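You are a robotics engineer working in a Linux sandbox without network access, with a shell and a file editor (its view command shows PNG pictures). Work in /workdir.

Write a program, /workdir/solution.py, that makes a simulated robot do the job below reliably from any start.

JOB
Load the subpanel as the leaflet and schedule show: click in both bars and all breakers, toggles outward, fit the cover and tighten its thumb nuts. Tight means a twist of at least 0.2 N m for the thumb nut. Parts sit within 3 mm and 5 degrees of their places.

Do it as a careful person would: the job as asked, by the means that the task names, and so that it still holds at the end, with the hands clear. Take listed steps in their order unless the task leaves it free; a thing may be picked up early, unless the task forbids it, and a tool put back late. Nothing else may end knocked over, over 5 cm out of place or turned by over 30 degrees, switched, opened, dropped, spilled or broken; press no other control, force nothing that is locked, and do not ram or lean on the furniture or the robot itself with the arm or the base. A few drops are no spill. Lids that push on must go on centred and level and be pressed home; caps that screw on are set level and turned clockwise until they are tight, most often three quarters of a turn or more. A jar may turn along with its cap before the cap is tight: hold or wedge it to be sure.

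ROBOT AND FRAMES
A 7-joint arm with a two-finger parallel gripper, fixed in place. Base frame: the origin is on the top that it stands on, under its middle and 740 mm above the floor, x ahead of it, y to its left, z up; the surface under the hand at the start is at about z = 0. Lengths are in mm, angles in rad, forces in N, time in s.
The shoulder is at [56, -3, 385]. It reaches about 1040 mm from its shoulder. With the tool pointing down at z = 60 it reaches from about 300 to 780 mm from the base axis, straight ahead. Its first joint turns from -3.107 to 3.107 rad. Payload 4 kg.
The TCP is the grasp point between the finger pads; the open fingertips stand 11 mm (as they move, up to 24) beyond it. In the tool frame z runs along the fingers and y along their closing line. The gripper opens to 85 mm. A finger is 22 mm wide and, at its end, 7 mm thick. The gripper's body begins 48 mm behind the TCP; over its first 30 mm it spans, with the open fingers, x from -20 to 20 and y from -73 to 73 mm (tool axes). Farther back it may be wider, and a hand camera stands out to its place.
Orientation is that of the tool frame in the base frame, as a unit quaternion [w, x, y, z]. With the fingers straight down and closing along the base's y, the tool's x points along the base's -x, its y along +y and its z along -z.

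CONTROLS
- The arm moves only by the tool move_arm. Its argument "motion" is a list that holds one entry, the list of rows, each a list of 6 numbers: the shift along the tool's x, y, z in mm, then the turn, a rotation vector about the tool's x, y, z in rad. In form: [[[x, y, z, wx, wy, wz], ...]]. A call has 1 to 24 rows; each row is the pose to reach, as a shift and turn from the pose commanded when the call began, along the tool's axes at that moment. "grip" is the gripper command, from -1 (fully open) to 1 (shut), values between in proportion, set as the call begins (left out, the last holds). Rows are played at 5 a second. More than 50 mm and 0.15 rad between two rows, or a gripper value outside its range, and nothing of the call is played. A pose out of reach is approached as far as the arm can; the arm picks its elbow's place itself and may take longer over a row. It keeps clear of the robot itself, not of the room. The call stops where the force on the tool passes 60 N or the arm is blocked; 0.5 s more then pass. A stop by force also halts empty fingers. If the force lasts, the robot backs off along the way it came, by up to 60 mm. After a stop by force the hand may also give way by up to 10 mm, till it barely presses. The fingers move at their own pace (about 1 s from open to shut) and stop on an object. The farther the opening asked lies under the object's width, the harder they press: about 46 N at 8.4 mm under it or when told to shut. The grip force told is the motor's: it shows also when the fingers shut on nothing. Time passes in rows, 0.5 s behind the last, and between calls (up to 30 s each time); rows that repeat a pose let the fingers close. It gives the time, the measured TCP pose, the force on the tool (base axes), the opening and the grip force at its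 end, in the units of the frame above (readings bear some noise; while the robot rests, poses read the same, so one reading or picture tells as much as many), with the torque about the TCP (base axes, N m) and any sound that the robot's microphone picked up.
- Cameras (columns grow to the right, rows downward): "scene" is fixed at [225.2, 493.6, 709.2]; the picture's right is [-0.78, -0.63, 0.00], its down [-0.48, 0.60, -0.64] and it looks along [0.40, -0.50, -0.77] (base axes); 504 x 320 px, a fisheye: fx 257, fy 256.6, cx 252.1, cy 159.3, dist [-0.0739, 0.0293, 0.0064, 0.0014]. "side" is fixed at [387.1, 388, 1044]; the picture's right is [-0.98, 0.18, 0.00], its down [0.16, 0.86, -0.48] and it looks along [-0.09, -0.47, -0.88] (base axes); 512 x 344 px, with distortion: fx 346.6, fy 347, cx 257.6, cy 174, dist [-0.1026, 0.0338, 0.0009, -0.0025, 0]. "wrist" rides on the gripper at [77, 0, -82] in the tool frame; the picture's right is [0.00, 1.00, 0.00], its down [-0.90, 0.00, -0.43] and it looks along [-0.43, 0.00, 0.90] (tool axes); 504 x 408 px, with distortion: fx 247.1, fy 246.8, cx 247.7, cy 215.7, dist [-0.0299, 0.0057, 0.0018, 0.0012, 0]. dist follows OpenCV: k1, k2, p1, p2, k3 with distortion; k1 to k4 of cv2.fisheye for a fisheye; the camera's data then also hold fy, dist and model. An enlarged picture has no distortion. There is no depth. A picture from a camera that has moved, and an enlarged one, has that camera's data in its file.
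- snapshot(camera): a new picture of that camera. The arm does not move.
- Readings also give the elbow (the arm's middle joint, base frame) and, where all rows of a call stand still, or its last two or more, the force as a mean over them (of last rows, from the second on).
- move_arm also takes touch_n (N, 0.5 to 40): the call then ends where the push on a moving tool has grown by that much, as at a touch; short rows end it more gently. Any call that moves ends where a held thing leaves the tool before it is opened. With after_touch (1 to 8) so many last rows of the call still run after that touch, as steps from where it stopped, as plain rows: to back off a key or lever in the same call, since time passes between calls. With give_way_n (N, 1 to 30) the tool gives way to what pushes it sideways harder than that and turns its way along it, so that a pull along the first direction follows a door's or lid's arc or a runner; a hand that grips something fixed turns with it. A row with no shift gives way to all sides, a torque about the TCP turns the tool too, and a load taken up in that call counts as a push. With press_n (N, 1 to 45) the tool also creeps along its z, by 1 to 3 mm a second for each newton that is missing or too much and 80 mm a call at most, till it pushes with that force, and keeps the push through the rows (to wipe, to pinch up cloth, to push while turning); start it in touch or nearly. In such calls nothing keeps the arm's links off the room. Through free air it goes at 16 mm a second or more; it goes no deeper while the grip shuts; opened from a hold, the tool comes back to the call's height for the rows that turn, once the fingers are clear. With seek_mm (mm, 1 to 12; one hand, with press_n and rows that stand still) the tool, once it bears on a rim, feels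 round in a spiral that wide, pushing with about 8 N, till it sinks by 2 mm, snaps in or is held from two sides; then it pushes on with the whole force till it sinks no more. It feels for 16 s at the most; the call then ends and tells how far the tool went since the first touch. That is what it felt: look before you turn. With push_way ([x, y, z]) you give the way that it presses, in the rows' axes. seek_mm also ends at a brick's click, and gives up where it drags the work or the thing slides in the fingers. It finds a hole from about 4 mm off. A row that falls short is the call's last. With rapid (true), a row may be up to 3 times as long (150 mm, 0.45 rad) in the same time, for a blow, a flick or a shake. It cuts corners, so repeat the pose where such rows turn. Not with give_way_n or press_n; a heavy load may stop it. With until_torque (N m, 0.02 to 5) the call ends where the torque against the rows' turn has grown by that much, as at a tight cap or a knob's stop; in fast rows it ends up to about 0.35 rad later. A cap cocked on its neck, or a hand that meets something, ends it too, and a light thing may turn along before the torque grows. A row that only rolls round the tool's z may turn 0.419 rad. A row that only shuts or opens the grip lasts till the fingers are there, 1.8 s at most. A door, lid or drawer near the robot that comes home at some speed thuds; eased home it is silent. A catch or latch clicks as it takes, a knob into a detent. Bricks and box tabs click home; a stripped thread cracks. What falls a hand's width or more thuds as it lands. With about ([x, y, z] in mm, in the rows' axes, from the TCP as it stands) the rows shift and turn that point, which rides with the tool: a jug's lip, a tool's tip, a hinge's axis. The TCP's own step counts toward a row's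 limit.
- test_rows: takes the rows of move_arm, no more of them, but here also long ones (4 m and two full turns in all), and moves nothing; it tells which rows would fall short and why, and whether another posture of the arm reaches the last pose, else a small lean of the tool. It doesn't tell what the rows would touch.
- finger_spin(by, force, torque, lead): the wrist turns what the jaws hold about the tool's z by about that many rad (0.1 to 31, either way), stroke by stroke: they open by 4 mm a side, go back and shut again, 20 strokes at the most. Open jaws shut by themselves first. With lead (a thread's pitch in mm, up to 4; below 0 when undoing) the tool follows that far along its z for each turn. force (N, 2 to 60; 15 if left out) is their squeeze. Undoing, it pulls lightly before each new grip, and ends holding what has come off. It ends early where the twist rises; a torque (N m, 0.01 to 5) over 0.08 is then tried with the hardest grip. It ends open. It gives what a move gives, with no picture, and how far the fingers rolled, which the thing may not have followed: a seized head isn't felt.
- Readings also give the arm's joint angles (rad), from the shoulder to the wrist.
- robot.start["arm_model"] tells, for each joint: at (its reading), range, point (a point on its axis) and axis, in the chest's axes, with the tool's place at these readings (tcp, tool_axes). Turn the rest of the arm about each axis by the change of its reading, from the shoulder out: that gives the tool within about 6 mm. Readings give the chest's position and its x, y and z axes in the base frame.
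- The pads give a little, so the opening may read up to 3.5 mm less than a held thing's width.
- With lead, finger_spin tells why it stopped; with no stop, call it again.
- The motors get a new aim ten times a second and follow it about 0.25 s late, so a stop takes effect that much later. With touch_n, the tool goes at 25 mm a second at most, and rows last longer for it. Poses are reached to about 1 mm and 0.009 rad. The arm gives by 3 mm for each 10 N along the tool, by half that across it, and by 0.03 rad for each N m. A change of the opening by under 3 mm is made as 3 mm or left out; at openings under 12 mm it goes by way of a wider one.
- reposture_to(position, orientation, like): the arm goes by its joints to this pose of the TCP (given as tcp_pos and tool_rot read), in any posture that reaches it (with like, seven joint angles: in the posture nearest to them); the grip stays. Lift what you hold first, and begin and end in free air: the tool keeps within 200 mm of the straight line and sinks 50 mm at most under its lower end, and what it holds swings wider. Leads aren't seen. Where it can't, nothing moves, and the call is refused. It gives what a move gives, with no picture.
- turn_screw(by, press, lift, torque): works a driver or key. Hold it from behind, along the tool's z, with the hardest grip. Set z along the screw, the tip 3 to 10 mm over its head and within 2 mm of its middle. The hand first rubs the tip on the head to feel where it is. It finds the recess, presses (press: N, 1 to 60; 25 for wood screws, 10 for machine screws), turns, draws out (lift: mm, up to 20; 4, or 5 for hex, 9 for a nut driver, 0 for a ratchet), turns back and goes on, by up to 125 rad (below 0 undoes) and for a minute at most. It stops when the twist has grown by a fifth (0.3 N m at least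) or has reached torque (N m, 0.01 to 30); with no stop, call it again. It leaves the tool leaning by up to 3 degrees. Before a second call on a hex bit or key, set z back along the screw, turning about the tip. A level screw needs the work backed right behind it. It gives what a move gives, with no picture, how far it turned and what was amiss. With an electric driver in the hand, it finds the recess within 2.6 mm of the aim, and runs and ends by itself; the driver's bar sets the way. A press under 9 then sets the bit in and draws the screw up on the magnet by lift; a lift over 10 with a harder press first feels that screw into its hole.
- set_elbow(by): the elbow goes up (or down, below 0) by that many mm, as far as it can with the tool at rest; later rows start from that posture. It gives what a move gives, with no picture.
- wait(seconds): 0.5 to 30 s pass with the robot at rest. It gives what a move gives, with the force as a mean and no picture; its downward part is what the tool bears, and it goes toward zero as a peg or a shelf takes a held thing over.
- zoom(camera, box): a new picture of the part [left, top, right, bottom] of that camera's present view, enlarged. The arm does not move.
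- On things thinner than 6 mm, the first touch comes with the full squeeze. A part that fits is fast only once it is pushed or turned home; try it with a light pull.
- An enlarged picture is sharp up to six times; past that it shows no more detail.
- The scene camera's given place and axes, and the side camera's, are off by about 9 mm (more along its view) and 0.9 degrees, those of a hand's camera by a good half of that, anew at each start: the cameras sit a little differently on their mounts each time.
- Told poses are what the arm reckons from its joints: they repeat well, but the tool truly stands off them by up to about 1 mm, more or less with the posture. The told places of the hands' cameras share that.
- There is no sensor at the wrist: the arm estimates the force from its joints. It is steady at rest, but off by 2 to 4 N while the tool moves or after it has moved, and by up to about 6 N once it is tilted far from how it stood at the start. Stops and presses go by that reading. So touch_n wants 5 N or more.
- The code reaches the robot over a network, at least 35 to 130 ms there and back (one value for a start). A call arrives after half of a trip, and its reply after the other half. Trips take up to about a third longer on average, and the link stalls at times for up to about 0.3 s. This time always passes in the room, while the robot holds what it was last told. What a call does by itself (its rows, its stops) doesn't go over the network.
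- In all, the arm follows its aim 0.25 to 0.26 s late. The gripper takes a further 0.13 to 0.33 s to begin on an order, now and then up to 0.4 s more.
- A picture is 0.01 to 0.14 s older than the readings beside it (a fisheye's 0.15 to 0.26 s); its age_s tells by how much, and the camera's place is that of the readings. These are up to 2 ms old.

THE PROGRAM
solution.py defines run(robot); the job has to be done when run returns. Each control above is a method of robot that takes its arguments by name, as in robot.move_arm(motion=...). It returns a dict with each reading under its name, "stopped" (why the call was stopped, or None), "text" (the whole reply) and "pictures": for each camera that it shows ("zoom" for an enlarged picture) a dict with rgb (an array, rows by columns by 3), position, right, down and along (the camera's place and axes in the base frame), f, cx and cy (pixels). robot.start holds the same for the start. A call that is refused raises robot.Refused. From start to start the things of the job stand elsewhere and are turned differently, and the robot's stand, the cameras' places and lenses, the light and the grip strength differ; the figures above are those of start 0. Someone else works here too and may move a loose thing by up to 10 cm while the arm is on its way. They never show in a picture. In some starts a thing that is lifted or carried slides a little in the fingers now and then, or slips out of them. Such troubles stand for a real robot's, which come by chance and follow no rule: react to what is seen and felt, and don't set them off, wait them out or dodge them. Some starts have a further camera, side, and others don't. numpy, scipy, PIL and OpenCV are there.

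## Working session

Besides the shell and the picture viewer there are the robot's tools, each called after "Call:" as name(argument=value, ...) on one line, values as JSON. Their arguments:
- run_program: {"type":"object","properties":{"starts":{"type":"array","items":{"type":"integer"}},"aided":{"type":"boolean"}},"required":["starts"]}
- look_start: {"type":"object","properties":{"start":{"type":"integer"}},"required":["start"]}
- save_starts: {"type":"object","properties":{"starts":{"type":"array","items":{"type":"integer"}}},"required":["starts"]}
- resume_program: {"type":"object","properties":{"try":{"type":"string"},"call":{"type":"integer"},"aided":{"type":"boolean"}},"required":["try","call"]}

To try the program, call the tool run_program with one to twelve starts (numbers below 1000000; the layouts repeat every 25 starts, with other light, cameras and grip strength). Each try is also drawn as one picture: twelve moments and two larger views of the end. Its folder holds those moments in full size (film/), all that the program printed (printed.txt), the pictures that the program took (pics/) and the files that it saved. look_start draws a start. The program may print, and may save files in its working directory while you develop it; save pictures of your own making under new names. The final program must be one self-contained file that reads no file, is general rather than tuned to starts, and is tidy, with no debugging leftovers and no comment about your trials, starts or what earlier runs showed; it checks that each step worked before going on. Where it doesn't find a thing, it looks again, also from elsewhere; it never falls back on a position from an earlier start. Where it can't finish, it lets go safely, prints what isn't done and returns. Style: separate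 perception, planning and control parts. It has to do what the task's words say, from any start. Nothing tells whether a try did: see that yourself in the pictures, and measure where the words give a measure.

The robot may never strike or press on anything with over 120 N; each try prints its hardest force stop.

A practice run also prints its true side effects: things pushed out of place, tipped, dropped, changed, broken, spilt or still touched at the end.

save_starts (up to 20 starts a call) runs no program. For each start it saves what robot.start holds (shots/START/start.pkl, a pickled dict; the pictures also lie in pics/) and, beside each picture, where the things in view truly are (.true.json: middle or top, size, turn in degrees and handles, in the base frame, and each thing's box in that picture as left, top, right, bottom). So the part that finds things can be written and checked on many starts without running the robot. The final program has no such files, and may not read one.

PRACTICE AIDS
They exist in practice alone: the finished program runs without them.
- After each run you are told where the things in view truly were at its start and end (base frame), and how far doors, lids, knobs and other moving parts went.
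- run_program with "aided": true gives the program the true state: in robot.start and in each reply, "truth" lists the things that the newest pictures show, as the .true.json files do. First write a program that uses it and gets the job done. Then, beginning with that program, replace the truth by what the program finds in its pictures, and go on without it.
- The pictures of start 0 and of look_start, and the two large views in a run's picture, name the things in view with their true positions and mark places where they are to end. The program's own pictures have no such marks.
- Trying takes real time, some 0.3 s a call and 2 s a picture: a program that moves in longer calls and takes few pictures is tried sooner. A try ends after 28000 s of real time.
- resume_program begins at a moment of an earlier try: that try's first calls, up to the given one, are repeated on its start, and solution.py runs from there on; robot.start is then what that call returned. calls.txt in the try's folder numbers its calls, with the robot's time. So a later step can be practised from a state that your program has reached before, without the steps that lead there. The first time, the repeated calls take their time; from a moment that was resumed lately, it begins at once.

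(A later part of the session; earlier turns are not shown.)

Call:
run_program(starts=[512,513,514,515,516,517,518,519,520,521,522,523])

```text
start 512: the program ran to its end; ended at 1898 s after 934 calls; force stops 0; side effects: none; picture: runs/081_start512/film.png
truly, at the start (base frame, mm): subpanel middle [302.0, 156.0, 42.0], turned -89.0 degrees; panel cover middle [259.0, -165.0, 9.0], turned 85.0 degrees; neutral bar middle [445.0, -159.0, 9.0], turned 18.0 degrees; ground bar middle [573.0, -153.0, 7.0], turned 22.0 degrees; dryer breaker middle [243.0, 709.0, 25.0], turned 98.0 degrees; fifteen amp breaker middle [26.0, 303.0, 12.0], turned 132.0 degrees; ground fault breaker middle [201.0, 358.0, 34.0], turned -93.0 degrees; fifteen amp breaker middle [461.0, 640.0, 12.0], turned -65.0 degrees; fifteen amp breaker middle [153.0, 472.0, 12.0], turned -127.0 degrees; ground fault breaker middle [471.0, 389.0, 12.0], turned -78.0 degrees; twenty amp breaker middle [296.0, 594.0, 12.0], turned 117.0 degrees; arc fault breaker middle [111.0, 585.0, 12.0], turned 75.0 degrees; twenty amp breaker middle [304.0, 372.0, 12.0], turned 8.0 degrees; range breaker middle [512.0, 518.0, 25.0], turned 93.0 degrees; arc fault breaker middle [345.0, 459.0, 12.0], turned 11.0 degrees; twenty amp breaker middle [477.0, 287.0, 12.0], turned -111.0 degrees
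truly, at the end (base frame, mm): subpanel middle [302.0, 156.0, 42.0], turned -89.0 degrees; panel cover middle [303.0, 156.0, 75.0], turned 91.0 degrees; neutral bar middle [300.0, 269.0, 47.0], turned 91.0 degrees; ground bar middle [304.0, 43.0, 47.0], turned 91.0 degrees; dryer breaker middle [365.0, 199.0, 48.0], turned -89.0 degrees; fifteen amp breaker middle [276.0, 197.0, 48.0], turned -89.0 degrees; ground fault breaker middle [225.0, 196.0, 48.0], turned -89.0 degrees; fifteen amp breaker middle [250.0, 196.0, 48.0], turned -89.0 degrees; fifteen amp breaker middle [327.0, 198.0, 48.0], turned -89.0 degrees; ground fault breaker middle [301.0, 197.0, 48.0], turned -89.0 degrees; twenty amp breaker middle [328.0, 115.0, 48.0], turned -89.0 degrees; arc fault breaker middle [252.0, 113.0, 48.0], turned -88.0 degrees; twenty amp breaker middle [379.0, 116.0, 48.0], turned -89.0 degrees; range breaker middle [290.0, 114.0, 48.0], turned -89.0 degrees; arc fault breaker middle [354.0, 115.0, 48.0], turned -89.0 degrees; twenty amp breaker middle [227.0, 113.0, 48.0], turned -89.0 degrees
arc fault breaker, right column, place 2: it slipped out of the fingers; trying again

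start 513: the program ran to its end; ended at 1761 s after 882 calls; force stops 0; side effects: none; picture: runs/081_start513/film.png
truly, at the start (base frame, mm): subpanel middle [310.0, 250.0, 42.0], turned -90.0 degrees; panel cover middle [270.0, -106.0, 9.0], turned -80.0 degrees; neutral bar middle [457.0, -52.0, 9.0], turned -15.0 degrees; ground bar middle [551.0, -191.0, 7.0], turned 67.0 degrees; dryer breaker middle [492.0, 504.0, 25.0], turned 88.0 degrees; fifteen amp breaker middle [339.0, 714.0, 12.0], turned 28.0 degrees; ground fault breaker middle [97.0, 398.0, 12.0], turned 85.0 degrees; fifteen amp breaker middle [281.0, 595.0, 12.0], turned 138.0 degrees; fifteen amp breaker middle [463.0, 685.0, 12.0], turned -26.0 degrees; ground fault breaker middle [438.0, 598.0, 12.0], turned -177.0 degrees; twenty amp breaker middle [281.0, 499.0, 12.0], turned 111.0 degrees; arc fault breaker middle [123.0, 510.0, 12.0], turned 14.0 degrees; twenty amp breaker middle [71.0, 655.0, 12.0], turned -123.0 degrees; range breaker middle [206.0, 678.0, 25.0], turned -61.0 degrees; arc fault breaker middle [482.0, 404.0, 12.0], turned 74.0 degrees; twenty amp breaker middle [291.0, 427.0, 34.0], turned 180.0 degrees
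truly, at the end (base frame, mm): subpanel middle [311.0, 250.0, 42.0], turned -90.0 degrees; panel cover middle [311.0, 249.0, 75.0], turned -90.0 degrees; neutral bar middle [310.0, 363.0, 47.0], turned -90.0 degrees; ground bar middle [311.0, 137.0, 47.0], turned 90.0 degrees; dryer breaker middle [374.0, 291.0, 48.0], turned -90.0 degrees; fifteen amp breaker middle [285.0, 291.0, 48.0], turned -90.0 degrees; ground fault breaker middle [234.0, 291.0, 48.0], turned -90.0 degrees; fifteen amp breaker middle [336.0, 291.0, 48.0], turned -90.0 degrees; fifteen amp breaker middle [260.0, 291.0, 48.0], turned -90.0 degrees; ground fault breaker middle [310.0, 291.0, 48.0], turned -90.0 degrees; twenty amp breaker middle [387.0, 208.0, 48.0], turned -90.0 degrees; arc fault breaker middle [361.0, 208.0, 48.0], turned -90.0 degrees; twenty amp breaker middle [336.0, 208.0, 48.0], turned -90.0 degrees; range breaker middle [298.0, 208.0, 48.0], turned -90.0 degrees; arc fault breaker middle [260.0, 208.0, 48.0], turned -90.0 degrees; twenty amp breaker middle [234.0, 208.0, 48.0], turned -90.0 degrees
arc fault breaker, right column, place 2: the arm was held up on its way: out of reach; trying again

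start 514: the program ran to its end; ended at 1894 s after 919 calls; force stops 0; side effects: none; picture: runs/081_start514/film.png
truly, at the start (base frame, mm): subpanel middle [286.0, 243.0, 42.0], turned -92.0 degrees; panel cover middle [302.0, -109.0, 9.0], turned -96.0 degrees; neutral bar middle [496.0, 74.0, 7.0], turned 178.0 degrees; ground bar middle [631.0, -155.0, 7.0], turned -56.0 degrees; dryer breaker middle [326.0, 768.0, 25.0], turned -83.0 degrees; fifteen amp breaker middle [271.0, 660.0, 12.0], turned -173.0 degrees; ground fault breaker middle [147.0, 479.0, 12.0], turned 24.0 degrees; fifteen amp breaker middle [336.0, 579.0, 34.0], turned -92.0 degrees; fifteen amp breaker middle [235.0, 568.0, 12.0], turned -41.0 degrees; ground fault breaker middle [504.0, 555.0, 12.0], turned 134.0 degrees; twenty amp breaker middle [127.0, 722.0, 12.0], turned -128.0 degrees; arc fault breaker middle [432.0, 696.0, 12.0], turned -18.0 degrees; twenty amp breaker middle [36.0, 415.0, 12.0], turned -88.0 degrees; range breaker middle [101.0, 582.0, 25.0], turned -173.0 degrees; arc fault breaker middle [400.0, 515.0, 12.0], turned -136.0 degrees; twenty amp breaker middle [319.0, 448.0, 34.0], turned -69.0 degrees
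truly, at the end (base frame, mm): subpanel middle [286.0, 242.0, 42.0], turned -92.0 degrees; panel cover middle [286.0, 242.0, 75.0], turned -92.0 degrees; neutral bar middle [290.0, 355.0, 47.0], turned 88.0 degrees; ground bar middle [281.0, 130.0, 47.0], turned 88.0 degrees; dryer breaker middle [351.0, 281.0, 48.0], turned -92.0 degrees; fifteen amp breaker middle [262.0, 285.0, 48.0], turned -93.0 degrees; ground fault breaker middle [287.0, 284.0, 48.0], turned -93.0 degrees; fifteen amp breaker middle [236.0, 286.0, 48.0], turned -92.0 degrees; fifteen amp breaker middle [313.0, 283.0, 48.0], turned -92.0 degrees; ground fault breaker middle [211.0, 287.0, 48.0], turned -92.0 degrees; twenty amp breaker middle [360.0, 198.0, 48.0], turned -93.0 degrees; arc fault breaker middle [233.0, 203.0, 48.0], turned -92.0 degrees; twenty amp breaker middle [208.0, 204.0, 48.0], turned -92.0 degrees; range breaker middle [271.0, 202.0, 48.0], turned -92.0 degrees; arc fault breaker middle [335.0, 199.0, 48.0], turned -92.0 degrees; twenty amp breaker middle [309.0, 200.0, 48.0], turned -92.0 degrees

start 515: the program ran to its end; ended at 2248 s after 1111 calls; force stops 0; side effects: none; picture: runs/081_start515/film.png
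truly, at the start (base frame, mm): subpanel middle [349.0, -72.0, 42.0], turned -133.0 degrees; panel cover middle [95.0, -316.0, 9.0], turned -124.0 degrees; neutral bar middle [360.0, -570.0, 7.0], turned 142.0 degrees; ground bar middle [303.0, -450.0, 7.0], turned -30.0 degrees; dryer breaker middle [271.0, 267.0, 25.0], turned -162.0 degrees; fifteen amp breaker middle [534.0, 252.0, 34.0], turned 137.0 degrees; ground fault breaker middle [522.0, 64.0, 12.0], turned 46.0 degrees; fifteen amp breaker middle [703.0, 106.0, 12.0], turned 117.0 degrees; fifteen amp breaker middle [637.0, 274.0, 34.0], turned -144.0 degrees; ground fault breaker middle [461.0, 362.0, 12.0], turned -107.0 degrees; twenty amp breaker middle [782.0, 50.0, 12.0], turned 50.0 degrees; arc fault breaker middle [444.0, 164.0, 12.0], turned 15.0 degrees; twenty amp breaker middle [783.0, 214.0, 12.0], turned -109.0 degrees; range breaker middle [639.0, 175.0, 34.0], turned -124.0 degrees; arc fault breaker middle [590.0, -89.0, 12.0], turned 59.0 degrees; twenty amp breaker middle [656.0, 9.0, 12.0], turned -22.0 degrees
truly, at the end (base frame, mm): subpanel middle [350.0, -72.0, 42.0], turned -133.0 degrees; panel cover middle [349.0, -72.0, 75.0], turned -133.0 degrees; neutral bar middle [426.0, 11.0, 47.0], turned -132.0 degrees; ground bar middle [273.0, -155.0, 47.0], turned 47.0 degrees; dryer breaker middle [424.0, -84.0, 48.0], turned -133.0 degrees; fifteen amp breaker middle [340.0, -7.0, 48.0], turned -133.0 degrees; ground fault breaker middle [378.0, -41.0, 48.0], turned -133.0 degrees; fifteen amp breaker middle [396.0, -59.0, 48.0], turned -133.0 degrees; fifteen amp breaker middle [359.0, -24.0, 48.0], turned -133.0 degrees; ground fault breaker middle [322.0, 10.0, 48.0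], turned -133.0 degrees; twenty amp breaker middle [340.0, -120.0, 48.0], turned -133.0 degrees; arc fault breaker middle [284.0, -68.0, 48.0], turned -132.0 degrees; twenty amp breaker middle [265.0, -51.0, 48.0], turned -133.0 degrees; range breaker middle [312.0, -94.0, 48.0], turned -132.0 degrees; arc fault breaker middle [359.0, -137.0, 48.0], turned -133.0 degrees; twenty amp breaker middle [378.0, -154.0, 48.0], turned -132.0 degrees
neutral bar, left holder: it slipped out of the fingers; trying again
dryer breaker, left column, place 1: it slipped out of the fingers; trying again
dryer breaker, left column, place 1: it is no longer where it was; trying again
arc fault breaker, right column, place 2: it is no longer where it was; trying again

start 516: the program ran to its end; ended at 2158 s after 1077 calls; force stops 0; side effects: none; picture: runs/081_start516/film.png
truly, at the start (base frame, mm): subpanel middle [310.0, 200.0, 42.0], turned -90.0 degrees; panel cover middle [297.0, -149.0, 9.0], turned -97.0 degrees; neutral bar middle [479.0, 136.0, 7.0], turned 165.0 degrees; ground bar middle [576.0, -276.0, 7.0], turned 61.0 degrees; dryer breaker middle [371.0, 658.0, 25.0], turned -175.0 degrees; fifteen amp breaker middle [461.0, 539.0, 12.0], turned 74.0 degrees; ground fault breaker middle [150.0, 497.0, 12.0], turned 138.0 degrees; fifteen amp breaker middle [357.0, 520.0, 12.0], turned 172.0 degrees; fifteen amp breaker middle [150.0, 718.0, 12.0], turned -140.0 degrees; ground fault breaker middle [489.0, 417.0, 12.0], turned 119.0 degrees; twenty amp breaker middle [289.0, 642.0, 34.0], turned -74.0 degrees; arc fault breaker middle [252.0, 510.0, 12.0], turned -166.0 degrees; twenty amp breaker middle [374.0, 404.0, 12.0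], turned -46.0 degrees; range breaker middle [489.0, 689.0, 25.0], turned 96.0 degrees; arc fault breaker middle [231.0, 391.0, 12.0], turned -49.0 degrees; twenty amp breaker middle [39.0, 468.0, 12.0], turned -111.0 degrees
truly, at the end (base frame, mm): subpanel middle [310.0, 201.0, 42.0], turned -90.0 degrees; panel cover middle [311.0, 200.0, 75.0], turned -90.0 degrees; neutral bar middle [310.0, 314.0, 47.0], turned 90.0 degrees; ground bar middle [310.0, 88.0, 47.0], turned -90.0 degrees; dryer breaker middle [374.0, 242.0, 48.0], turned -90.0 degrees; fifteen amp breaker middle [285.0, 242.0, 48.0], turned -90.0 degrees; ground fault breaker middle [310.0, 242.0, 48.0], turned -90.0 degrees; fifteen amp breaker middle [335.0, 242.0, 48.0], turned -90.0 degrees; fifteen amp breaker middle [259.0, 242.0, 48.0], turned -90.0 degrees; ground fault breaker middle [234.0, 242.0, 48.0], turned -90.0 degrees; twenty amp breaker middle [386.0, 159.0, 48.0], turned -90.0 degrees; arc fault breaker middle [259.0, 159.0, 48.0], turned -90.0 degrees; twenty amp breaker middle [234.0, 159.0, 48.0], turned -90.0 degrees; range breaker middle [297.0, 159.0, 48.0], turned -90.0 degrees; arc fault breaker middle [361.0, 159.0, 48.0], turned -90.0 degrees; twenty amp breaker middle [335.0, 159.0, 48.0], turned -90.0 degrees
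ground fault breaker, left column, place 3: it slipped out of the fingers; trying again
arc fault breaker, right column, place 2: it is no longer where it was; trying again
arc fault breaker, right column, place 2: it does not lie as was thought; trying again
arc fault breaker, right column, place 2: the fingers met something; trying again
20 A breaker, right column, place 3: it slipped out of the fingers; trying again

start 517: the program ran to its end; ended at 2296 s after 1118 calls; force stops 0; side effects: none; picture: runs/081_start517/film.png
truly, at the start (base frame, mm): subpanel middle [310.0, 250.0, 42.0], turned -90.0 degrees; panel cover middle [303.0, -123.0, 9.0], turned -86.0 degrees; neutral bar middle [581.0, -48.0, 7.0], turned 118.0 degrees; ground bar middle [566.0, -249.0, 7.0], turned -93.0 degrees; dryer breaker middle [452.0, 542.0, 25.0], turned -137.0 degrees; fifteen amp breaker middle [214.0, 489.0, 12.0], turned -85.0 degrees; ground fault breaker middle [491.0, 292.0, 12.0], turned 77.0 degrees; fifteen amp breaker middle [124.0, 552.0, 12.0], turned -83.0 degrees; fifteen amp breaker middle [281.0, 753.0, 12.0], turned 26.0 degrees; ground fault breaker middle [293.0, 484.0, 34.0], turned -104.0 degrees; twenty amp breaker middle [462.0, 707.0, 12.0], turned -81.0 degrees; arc fault breaker middle [124.0, 675.0, 12.0], turned 12.0 degrees; twenty amp breaker middle [342.0, 584.0, 12.0], turned 88.0 degrees; range breaker middle [236.0, 614.0, 25.0], turned 36.0 degrees; arc fault breaker middle [113.0, 448.0, 12.0], turned 157.0 degrees; twenty amp breaker middle [357.0, 476.0, 34.0], turned -87.0 degrees
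truly, at the end (base frame, mm): subpanel middle [310.0, 250.0, 42.0], turned -90.0 degrees; panel cover middle [311.0, 250.0, 75.0], turned -90.0 degrees; neutral bar middle [310.0, 363.0, 47.0], turned -90.0 degrees; ground bar middle [310.0, 137.0, 47.0], turned -90.0 degrees; dryer breaker middle [374.0, 292.0, 48.0], turned -90.0 degrees; fifteen amp breaker middle [285.0, 292.0, 48.0], turned -90.0 degrees; ground fault breaker middle [310.0, 292.0, 48.0], turned -90.0 degrees; fifteen amp breaker middle [336.0, 292.0, 48.0], turned -90.0 degrees; fifteen amp breaker middle [259.0, 292.0, 48.0], turned -90.0 degrees; ground fault breaker middle [234.0, 292.0, 48.0], turned -90.0 degrees; twenty amp breaker middle [234.0, 209.0, 48.0], turned -90.0 degrees; arc fault breaker middle [259.0, 209.0, 48.0], turned -90.0 degrees; twenty amp breaker middle [386.0, 209.0, 48.0], turned -90.0 degrees; range breaker middle [298.0, 209.0, 48.0], turned -90.0 degrees; arc fault breaker middle [361.0, 209.0, 48.0], turned -90.0 degrees; twenty amp breaker middle [336.0, 209.0, 48.0], turned -90.0 degrees
neutral bar, left holder: it slipped out of the fingers; trying again
neutral bar, left holder: it does not go in; trying again
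neutral bar, left holder: it does not lie as was thought; trying again
neutral bar, left holder: it does not lie as was thought; trying again
neutral bar, left holder: it slipped out of the fingers; trying again
15 A breaker, left column, place 2: it slipped out of the fingers; trying again
ground fault breaker, left column, place 6: something is in its way; trying again
20 A breaker, right column, place 6: it slipped out of the fingers; trying again
20 A breaker, right column, place 6: it slipped out of the fingers; trying again

start 518: the program ran to its end; ended at 1847 s after 937 calls; force stops 0; side effects: none; picture: runs/081_start518/film.png
truly, at the start (base frame, mm): subpanel middle [310.0, 250.0, 42.0], turned -90.0 degrees; panel cover middle [282.0, -80.0, 9.0], turned -100.0 degrees; neutral bar middle [488.0, 65.0, 7.0], turned -173.0 degrees; ground bar middle [558.0, -253.0, 7.0], turned -116.0 degrees; dryer breaker middle [486.0, 782.0, 25.0], turned 150.0 degrees; fifteen amp breaker middle [255.0, 602.0, 34.0], turned 68.0 degrees; ground fault breaker middle [339.0, 671.0, 12.0], turned -72.0 degrees; fifteen amp breaker middle [210.0, 691.0, 12.0], turned 136.0 degrees; fifteen amp breaker middle [31.0, 662.0, 12.0], turned -80.0 degrees; ground fault breaker middle [241.0, 475.0, 12.0], turned 13.0 degrees; twenty amp breaker middle [360.0, 577.0, 12.0], turned -140.0 degrees; arc fault breaker middle [104.0, 517.0, 12.0], turned 105.0 degrees; twenty amp breaker middle [492.0, 567.0, 12.0], turned 123.0 degrees; range breaker middle [330.0, 793.0, 25.0], turned -164.0 degrees; arc fault breaker middle [30.0, 297.0, 12.0], turned -5.0 degrees; twenty amp breaker middle [401.0, 452.0, 12.0], turned 31.0 degrees
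truly, at the end (base frame, mm): subpanel middle [310.0, 250.0, 42.0], turned -90.0 degrees; panel cover middle [311.0, 250.0, 75.0], turned -90.0 degrees; neutral bar middle [310.0, 363.0, 47.0], turned -90.0 degrees; ground bar middle [310.0, 137.0, 47.0], turned 90.0 degrees; dryer breaker middle [374.0, 292.0, 48.0], turned -90.0 degrees; fifteen amp breaker middle [260.0, 292.0, 48.0], turned -90.0 degrees; ground fault breaker middle [310.0, 292.0, 48.0], turned -90.0 degrees; fifteen amp breaker middle [285.0, 292.0, 48.0], turned -90.0 degrees; fifteen amp breaker middle [336.0, 292.0, 48.0], turned -90.0 degrees; ground fault breaker middle [234.0, 292.0, 48.0], turned -90.0 degrees; twenty amp breaker middle [336.0, 209.0, 48.0], turned -90.0 degrees; arc fault breaker middle [361.0, 209.0, 48.0], turned -90.0 degrees; twenty amp breaker middle [387.0, 209.0, 48.0], turned -90.0 degrees; range breaker middle [298.0, 209.0, 48.0], turned -90.0 degrees; arc fault breaker middle [260.0, 209.0, 48.0], turned -90.0 degrees; twenty amp breaker middle [234.0, 209.0, 48.0], turned -90.0 degrees

start 519: the program ran to its end; ended at 1915 s after 977 calls; force stops 0; side effects: none; picture: runs/081_start519/film.png
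truly, at the start (base frame, mm): subpanel middle [298.0, 41.0, 42.0], turned -93.0 degrees; panel cover middle [280.0, -297.0, 9.0], turned -82.0 degrees; neutral bar middle [473.0, -67.0, 7.0], turned 12.0 degrees; ground bar middle [577.0, -303.0, 7.0], turned -19.0 degrees; dryer breaker middle [471.0, 332.0, 25.0], turned -179.0 degrees; fifteen amp breaker middle [182.0, 586.0, 12.0], turned -84.0 degrees; ground fault breaker middle [231.0, 273.0, 34.0], turned -96.0 degrees; fifteen amp breaker middle [149.0, 479.0, 12.0], turned -147.0 degrees; fifteen amp breaker middle [374.0, 242.0, 12.0], turned -154.0 degrees; ground fault breaker middle [101.0, 357.0, 12.0], turned 16.0 degrees; twenty amp breaker middle [499.0, 420.0, 12.0], turned 156.0 degrees; arc fault breaker middle [263.0, 422.0, 34.0], turned -86.0 degrees; twenty amp breaker middle [353.0, 432.0, 12.0], turned -96.0 degrees; range breaker middle [456.0, 537.0, 25.0], turned -179.0 degrees; arc fault breaker middle [159.0, 259.0, 12.0], turned -178.0 degrees; twenty amp breaker middle [318.0, 315.0, 12.0], turned 170.0 degrees
truly, at the end (base frame, mm): subpanel middle [298.0, 42.0, 42.0], turned -93.0 degrees; panel cover middle [299.0, 41.0, 75.0], turned -93.0 degrees; neutral bar middle [304.0, 154.0, 47.0], turned 87.0 degrees; ground bar middle [292.0, -71.0, 47.0], turned -93.0 degrees; dryer breaker middle [364.0, 80.0, 48.0], turned -93.0 degrees; fifteen amp breaker middle [275.0, 84.0, 48.0], turned -93.0 degrees; ground fault breaker middle [224.0, 87.0, 48.0], turned -93.0 degrees; fifteen amp breaker middle [326.0, 82.0, 48.0], turned -93.0 degrees; fifteen amp breaker middle [249.0, 86.0, 48.0], turned -93.0 degrees; ground fault breaker middle [300.0, 83.0, 48.0], turned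 -93.0 degrees; twenty amp breaker middle [372.0, -4.0, 48.0], turned -93.0 degrees; arc fault breaker middle [245.0, 3.0, 48.0], turned -93.0 degrees; twenty amp breaker middle [220.0, 4.0, 48.0], turned -93.0 degrees; range breaker middle [283.0, 1.0, 48.0], turned -93.0 degrees; arc fault breaker middle [347.0, -2.0, 48.0], turned -93.0 degrees; twenty amp breaker middle [321.0, -1.0, 48.0], turned -93.0 degrees
ground bar, right holder: it is no longer where it was; trying again

start 520: the program ran to its end; ended at 2807 s after 1084 calls; force stops 0; side effects: sub schedule on the floor; picture: runs/081_start520/film.png
truly, at the start (base frame, mm): subpanel middle [289.0, 141.0, 42.0], turned -89.0 degrees; panel cover middle [291.0, -202.0, 9.0], turned -75.0 degrees; neutral bar middle [477.0, -42.0, 9.0], turned -1.0 degrees; ground bar middle [546.0, -127.0, 7.0], turned 173.0 degrees; dryer breaker middle [368.0, 394.0, 25.0], turned -37.0 degrees; fifteen amp breaker middle [206.0, 661.0, 12.0], turned 15.0 degrees; ground fault breaker middle [495.0, 456.0, 12.0], turned -109.0 degrees; fifteen amp breaker middle [242.0, 608.0, 12.0], turned -131.0 degrees; fifteen amp breaker middle [121.0, 350.0, 12.0], turned -96.0 degrees; ground fault breaker middle [484.0, 119.0, 12.0], turned 134.0 degrees; twenty amp breaker middle [267.0, 471.0, 12.0], turned 104.0 degrees; arc fault breaker middle [158.0, 475.0, 12.0], turned -69.0 degrees; twenty amp breaker middle [499.0, 622.0, 12.0], turned 84.0 degrees; range breaker middle [370.0, 553.0, 34.0], turned -81.0 degrees; arc fault breaker middle [233.0, 353.0, 12.0], turned 56.0 degrees; twenty amp breaker middle [372.0, 673.0, 12.0], turned -118.0 degrees
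truly, at the end (base frame, mm): subpanel middle [289.0, 141.0, 42.0], turned -89.0 degrees; panel cover middle [291.0, -202.0, 9.0], turned -75.0 degrees; neutral bar middle [287.0, 254.0, 47.0], turned 91.0 degrees; ground bar middle [1.0, 471.0, 45.0], turned 120.0 degrees; dryer breaker middle [368.0, 394.0, 25.0], turned -37.0 degrees; fifteen amp breaker middle [206.0, 661.0, 12.0], turned 15.0 degrees; ground fault breaker middle [495.0, 456.0, 12.0], turned -109.0 degrees; fifteen amp breaker middle [242.0, 608.0, 12.0], turned -131.0 degrees; fifteen amp breaker middle [121.0, 350.0, 12.0], turned -96.0 degrees; ground fault breaker middle [484.0, 119.0, 12.0], turned 134.0 degrees; twenty amp breaker middle [267.0, 471.0, 12.0], turned 104.0 degrees; arc fault breaker middle [158.0, 475.0, 12.0], turned -69.0 degrees; twenty amp breaker middle [499.0, 622.0, 12.0], turned 84.0 degrees; range breaker middle [370.0, 553.0, 34.0], turned -81.0 degrees; arc fault breaker middle [233.0, 353.0, 12.0], turned 56.0 degrees; twenty amp breaker middle [372.0, 673.0, 12.0], turned -118.0 degrees
ground bar, right holder: it is no longer where it was; trying again
ground bar, right holder: it does not lie as was thought; trying again
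ground bar, right holder: it does not lie as was thought; trying again
ground bar, right holder: it does not lie as was thought; trying again
ground bar, right holder: the fingers did not close on it as they should; trying again
ground bar, right holder: it is no longer where it was; trying again
ground bar, right holder: the fingers did not close on it as they should; trying again
ground bar, right holder: it is no longer where it was; trying again
Stopped: no ground bar is to be seen. Not done: ground bar (right holder); dryer breaker (left column, place 1); 15 A breaker (left column, place 2); ground fault breaker (left column, place 3); 15 A breaker (left column, place 4); 15 A breaker (left column, place 5); ground fault breaker (left column, place 6); 20 A breaker (right column, place 1); arc fault breaker (right column, place 2); 20 A breaker (right column, place 3); range breaker (right column, place 4); arc fault breaker (right column, place 5); 20 A breaker (right column, place 6); cover (on the studs); thumb nut (back stud); thumb nut (front stud)

start 521: the program ran to its end; ended at 1991 s after 983 calls; force stops 0; side effects: none; picture: runs/081_start521/film.png
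truly, at the start (base frame, mm): subpanel middle [310.0, 150.0, 42.0], turned -90.0 degrees; panel cover middle [236.0, -241.0, 9.0], turned 88.0 degrees; neutral bar middle [288.0, -52.0, 7.0], turned -80.0 degrees; ground bar middle [486.0, -209.0, 7.0], turned -15.0 degrees; dryer breaker middle [464.0, 510.0, 25.0], turned -15.0 degrees; fifteen amp breaker middle [74.0, 343.0, 12.0], turned -28.0 degrees; ground fault breaker middle [204.0, 364.0, 34.0], turned -97.0 degrees; fifteen amp breaker middle [231.0, 579.0, 12.0], turned 53.0 degrees; fifteen amp breaker middle [327.0, 592.0, 12.0], turned 32.0 degrees; ground fault breaker middle [477.0, 142.0, 12.0], turned -101.0 degrees; twenty amp breaker middle [110.0, 576.0, 12.0], turned 50.0 degrees; arc fault breaker middle [397.0, 428.0, 12.0], turned 37.0 degrees; twenty amp breaker middle [302.0, 467.0, 12.0], turned -71.0 degrees; range breaker middle [461.0, 648.0, 25.0], turned 171.0 degrees; arc fault breaker middle [270.0, 357.0, 34.0], turned -115.0 degrees; twenty amp breaker middle [403.0, 348.0, 12.0], turned -156.0 degrees
truly, at the end (base frame, mm): subpanel middle [310.0, 150.0, 42.0], turned -90.0 degrees; panel cover middle [311.0, 150.0, 75.0], turned 90.0 degrees; neutral bar middle [310.0, 263.0, 47.0], turned -90.0 degrees; ground bar middle [310.0, 37.0, 47.0], turned -90.0 degrees; dryer breaker middle [374.0, 192.0, 48.0], turned -90.0 degrees; fifteen amp breaker middle [335.0, 192.0, 48.0], turned -90.0 degrees; ground fault breaker middle [310.0, 192.0, 48.0], turned -90.0 degrees; fifteen amp breaker middle [259.0, 192.0, 48.0], turned -90.0 degrees; fifteen amp breaker middle [285.0, 192.0, 48.0], turned -90.0 degrees; ground fault breaker middle [234.0, 192.0, 48.0], turned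 -90.0 degrees; twenty amp breaker middle [234.0, 109.0, 48.0], turned -90.0 degrees; arc fault breaker middle [361.0, 109.0, 48.0], turned -90.0 degrees; twenty amp breaker middle [386.0, 109.0, 48.0], turned -90.0 degrees; range breaker middle [297.0, 109.0, 48.0], turned -90.0 degrees; arc fault breaker middle [259.0, 109.0, 48.0], turned -90.0 degrees; twenty amp breaker middle [335.0, 109.0, 48.0], turned -90.0 degrees
neutral bar, left holder: it does not lie as was thought; trying again
20 A breaker, right column, place 3: it slipped out of the fingers; trying again

start 522: the program ran to its end; ended at 1828 s after 929 calls; force stops 0; side effects: none; picture: runs/081_start522/film.png
truly, at the start (base frame, mm): subpanel middle [292.0, 195.0, 42.0], turned -88.0 degrees; panel cover middle [274.0, -157.0, 9.0], turned -85.0 degrees; neutral bar middle [504.0, -47.0, 9.0], turned 5.0 degrees; ground bar middle [500.0, -338.0, 7.0], turned 128.0 degrees; dryer breaker middle [411.0, 509.0, 25.0], turned -2.0 degrees; fifteen amp breaker middle [41.0, 659.0, 12.0], turned 24.0 degrees; ground fault breaker middle [64.0, 310.0, 12.0], turned -9.0 degrees; fifteen amp breaker middle [382.0, 378.0, 34.0], turned 11.0 degrees; fifteen amp breaker middle [372.0, 424.0, 12.0], turned -5.0 degrees; ground fault breaker middle [103.0, 455.0, 12.0], turned 171.0 degrees; twenty amp breaker middle [277.0, 431.0, 12.0], turned -172.0 degrees; arc fault breaker middle [153.0, 622.0, 12.0], turned 85.0 degrees; twenty amp breaker middle [368.0, 630.0, 34.0], turned -94.0 degrees; range breaker middle [448.0, 657.0, 25.0], turned 108.0 degrees; arc fault breaker middle [256.0, 553.0, 12.0], turned -54.0 degrees; twenty amp breaker middle [269.0, 746.0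, 12.0], turned -176.0 degrees
truly, at the end (base frame, mm): subpanel middle [292.0, 195.0, 42.0], turned -88.0 degrees; panel cover middle [293.0, 195.0, 75.0], turned -88.0 degrees; neutral bar middle [288.0, 308.0, 47.0], turned 92.0 degrees; ground bar middle [296.0, 82.0, 47.0], turned 92.0 degrees; dryer breaker middle [354.0, 239.0, 48.0], turned -88.0 degrees; fifteen amp breaker middle [265.0, 236.0, 48.0], turned -88.0 degrees; ground fault breaker middle [291.0, 237.0, 48.0], turned -88.0 degrees; fifteen amp breaker middle [316.0, 238.0, 48.0], turned -88.0 degrees; fifteen amp breaker middle [240.0, 235.0, 48.0], turned -88.0 degrees; ground fault breaker middle [214.0, 234.0, 48.0], turned -88.0 degrees; twenty amp breaker middle [319.0, 155.0, 48.0], turned -88.0 degrees; arc fault breaker middle [344.0, 156.0, 48.0], turned -88.0 degrees; twenty amp breaker middle [369.0, 156.0, 48.0], turned -88.0 degrees; range breaker middle [281.0, 154.0, 48.0], turned -88.0 degrees; arc fault breaker middle [243.0, 152.0, 48.0], turned -88.0 degrees; twenty amp breaker middle [217.0, 151.0, 48.0], turned -88.0 degrees
20 A breaker, right column, place 6: it slipped out of the fingers; trying again

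start 523: the program ran to its end; ended at 1989 s after 992 calls; force stops 0; side effects: none; picture: runs/081_start523/film.png
truly, at the start (base frame, mm): subpanel middle [291.0, 192.0, 42.0], turned -89.0 degrees; panel cover middle [300.0, -147.0, 9.0], turned -86.0 degrees; neutral bar middle [599.0, -80.0, 7.0], turned -98.0 degrees; ground bar middle [504.0, -289.0, 7.0], turned 45.0 degrees; dryer breaker middle [439.0, 535.0, 25.0], turned -44.0 degrees; fifteen amp breaker middle [58.0, 473.0, 12.0], turned 45.0 degrees; ground fault breaker middle [184.0, 412.0, 12.0], turned 115.0 degrees; fifteen amp breaker middle [383.0, 410.0, 12.0], turned -94.0 degrees; fifteen amp breaker middle [284.0, 398.0, 12.0], turned -24.0 degrees; ground fault breaker middle [506.0, 493.0, 12.0], turned 151.0 degrees; twenty amp breaker middle [288.0, 556.0, 12.0], turned 158.0 degrees; arc fault breaker middle [467.0, 399.0, 12.0], turned 140.0 degrees; twenty amp breaker middle [499.0, 666.0, 12.0], turned -129.0 degrees; range breaker middle [171.0, 734.0, 25.0], turned 26.0 degrees; arc fault breaker middle [307.0, 665.0, 12.0], turned 97.0 degrees; twenty amp breaker middle [103.0, 606.0, 12.0], turned 160.0 degrees
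truly, at the end (base frame, mm): subpanel middle [291.0, 192.0, 42.0], turned -89.0 degrees; panel cover middle [291.0, 191.0, 75.0], turned -89.0 degrees; neutral bar middle [289.0, 305.0, 47.0], turned 92.0 degrees; ground bar middle [294.0, 79.0, 47.0], turned -89.0 degrees; dryer breaker middle [354.0, 235.0, 48.0], turned -89.0 degrees; fifteen amp breaker middle [316.0, 234.0, 48.0], turned -89.0 degrees; ground fault breaker middle [291.0, 233.0, 48.0], turned -89.0 degrees; fifteen amp breaker middle [265.0, 233.0, 48.0], turned -89.0 degrees; fifteen amp breaker middle [240.0, 232.0, 48.0], turned -89.0 degrees; ground fault breaker middle [214.0, 232.0, 48.0], turned -89.0 degrees; twenty amp breaker middle [318.0, 151.0, 48.0], turned -89.0 degrees; arc fault breaker middle [242.0, 149.0, 48.0], turned -89.0 degrees; twenty amp breaker middle [216.0, 149.0, 48.0], turned -89.0 degrees; range breaker middle [280.0, 150.0, 48.0], turned -89.0 degrees; arc fault breaker middle [343.0, 151.0, 48.0], turned -89.0 degrees; twenty amp breaker middle [369.0, 152.0, 48.0], turned -89.0 degrees
```

```bash
cd /workdir; ls runs/081_start520 | head; cat runs/081_start520/printed.txt | cut -c1-200; wc -l runs/081_start520/calls.txt; ls runs/081_start520/pics | wc -l; cmp solution.py tmp/clean_081.py && echo same
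```

```text
calls.txt
film
film.png
pics
printed.txt
solution.py
ground bar, right holder: it is no longer where it was; trying again
ground bar, right holder: it does not lie as was thought; trying again
ground bar, right holder: it does not lie as was thought; trying again
ground bar, right holder: it does not lie as was thought; trying again
ground bar, right holder: the fingers did not close on it as they should; trying again
ground bar, right holder: it is no longer where it was; trying again
ground bar, right holder: the fingers did not close on it as they should; trying again
ground bar, right holder: it is no longer where it was; trying again
Stopped: no ground bar is to be seen. Not done: ground bar (right holder); dryer breaker (left column, place 1); 15 A breaker (left column, place 2); ground fault breaker (left column, place 3); 15 A 
1084 runs/081_start520/calls.txt
878
same
```

View /workdir/runs/081_start520/film.png

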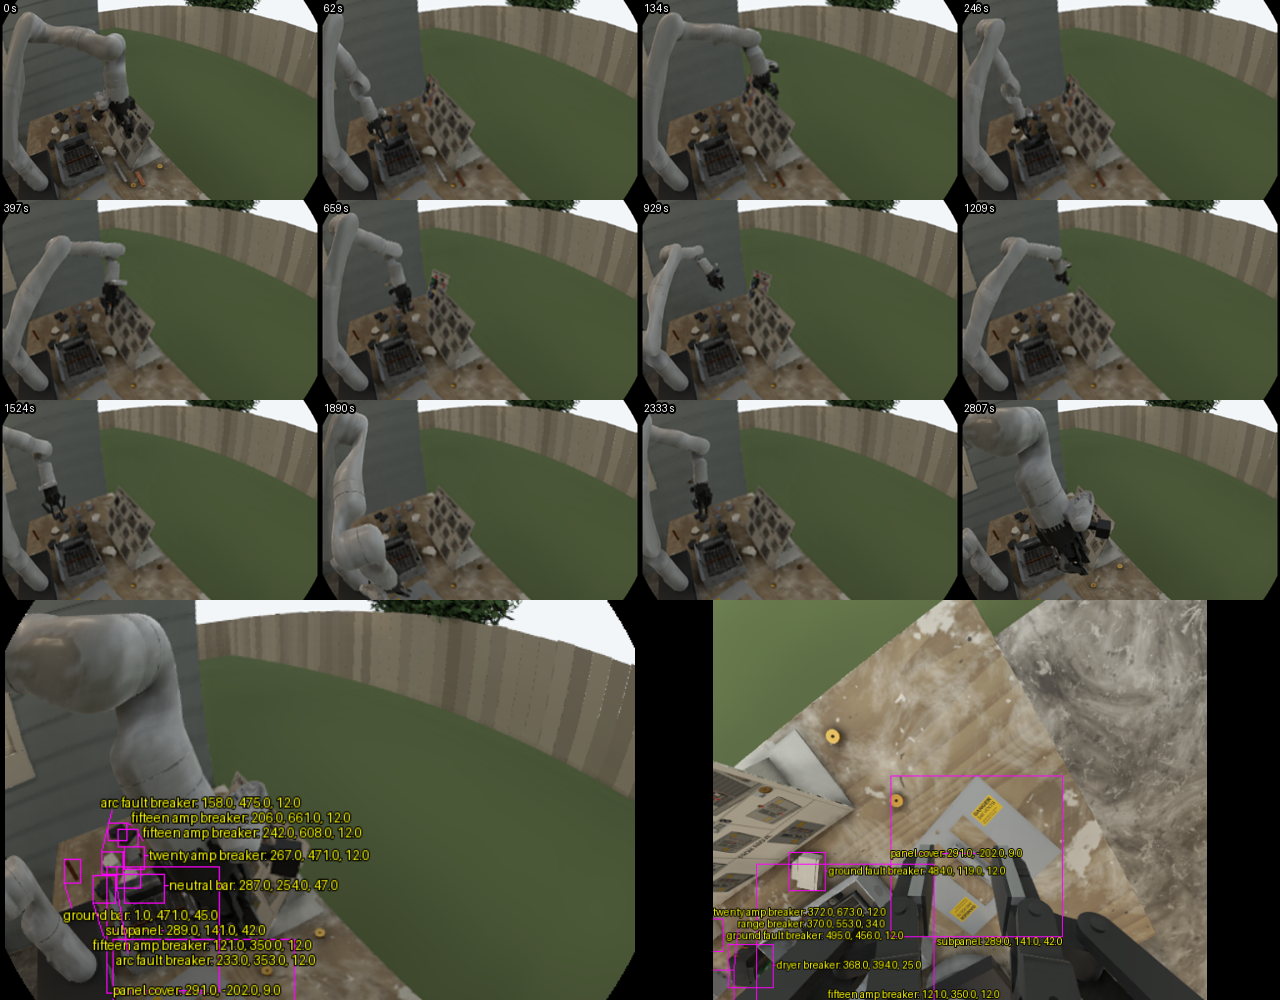

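```bash
cd /workdir; sed -n 1,12p runs/081_start520/calls.txt | cut -c1-220; echo; awk '{print}' runs/081_start520/calls.txt | grep -n -i "stop" | head -20 | cut -c1-250; ls runs/081_start520/pics | head -20; cat src/g_job.py | wc -l
```

```text
1 2.0 s move_arm
2 7.1 s move_arm
3 7.2 s snapshot
4 9.9 s move_arm
5 10.0 s snapshot
6 12.7 s move_arm
7 12.7 s snapshot
8 15.5 s move_arm
9 15.5 s snapshot
10 17.5 s move_arm
11 17.6 s snapshot
12 20.3 s move_arm

000_scene.json
000_scene.png
000_side.json
000_side.png
000_wrist.json
000_wrist.png
004_wrist.json
004_wrist.png
006_wrist.json
006_wrist.png
009_wrist.json
009_wrist.png
011_wrist.json
011_wrist.png
013_wrist.json
013_wrist.png
016_wrist.json
016_wrist.png
018_wrist.json
018_wrist.png
621
```

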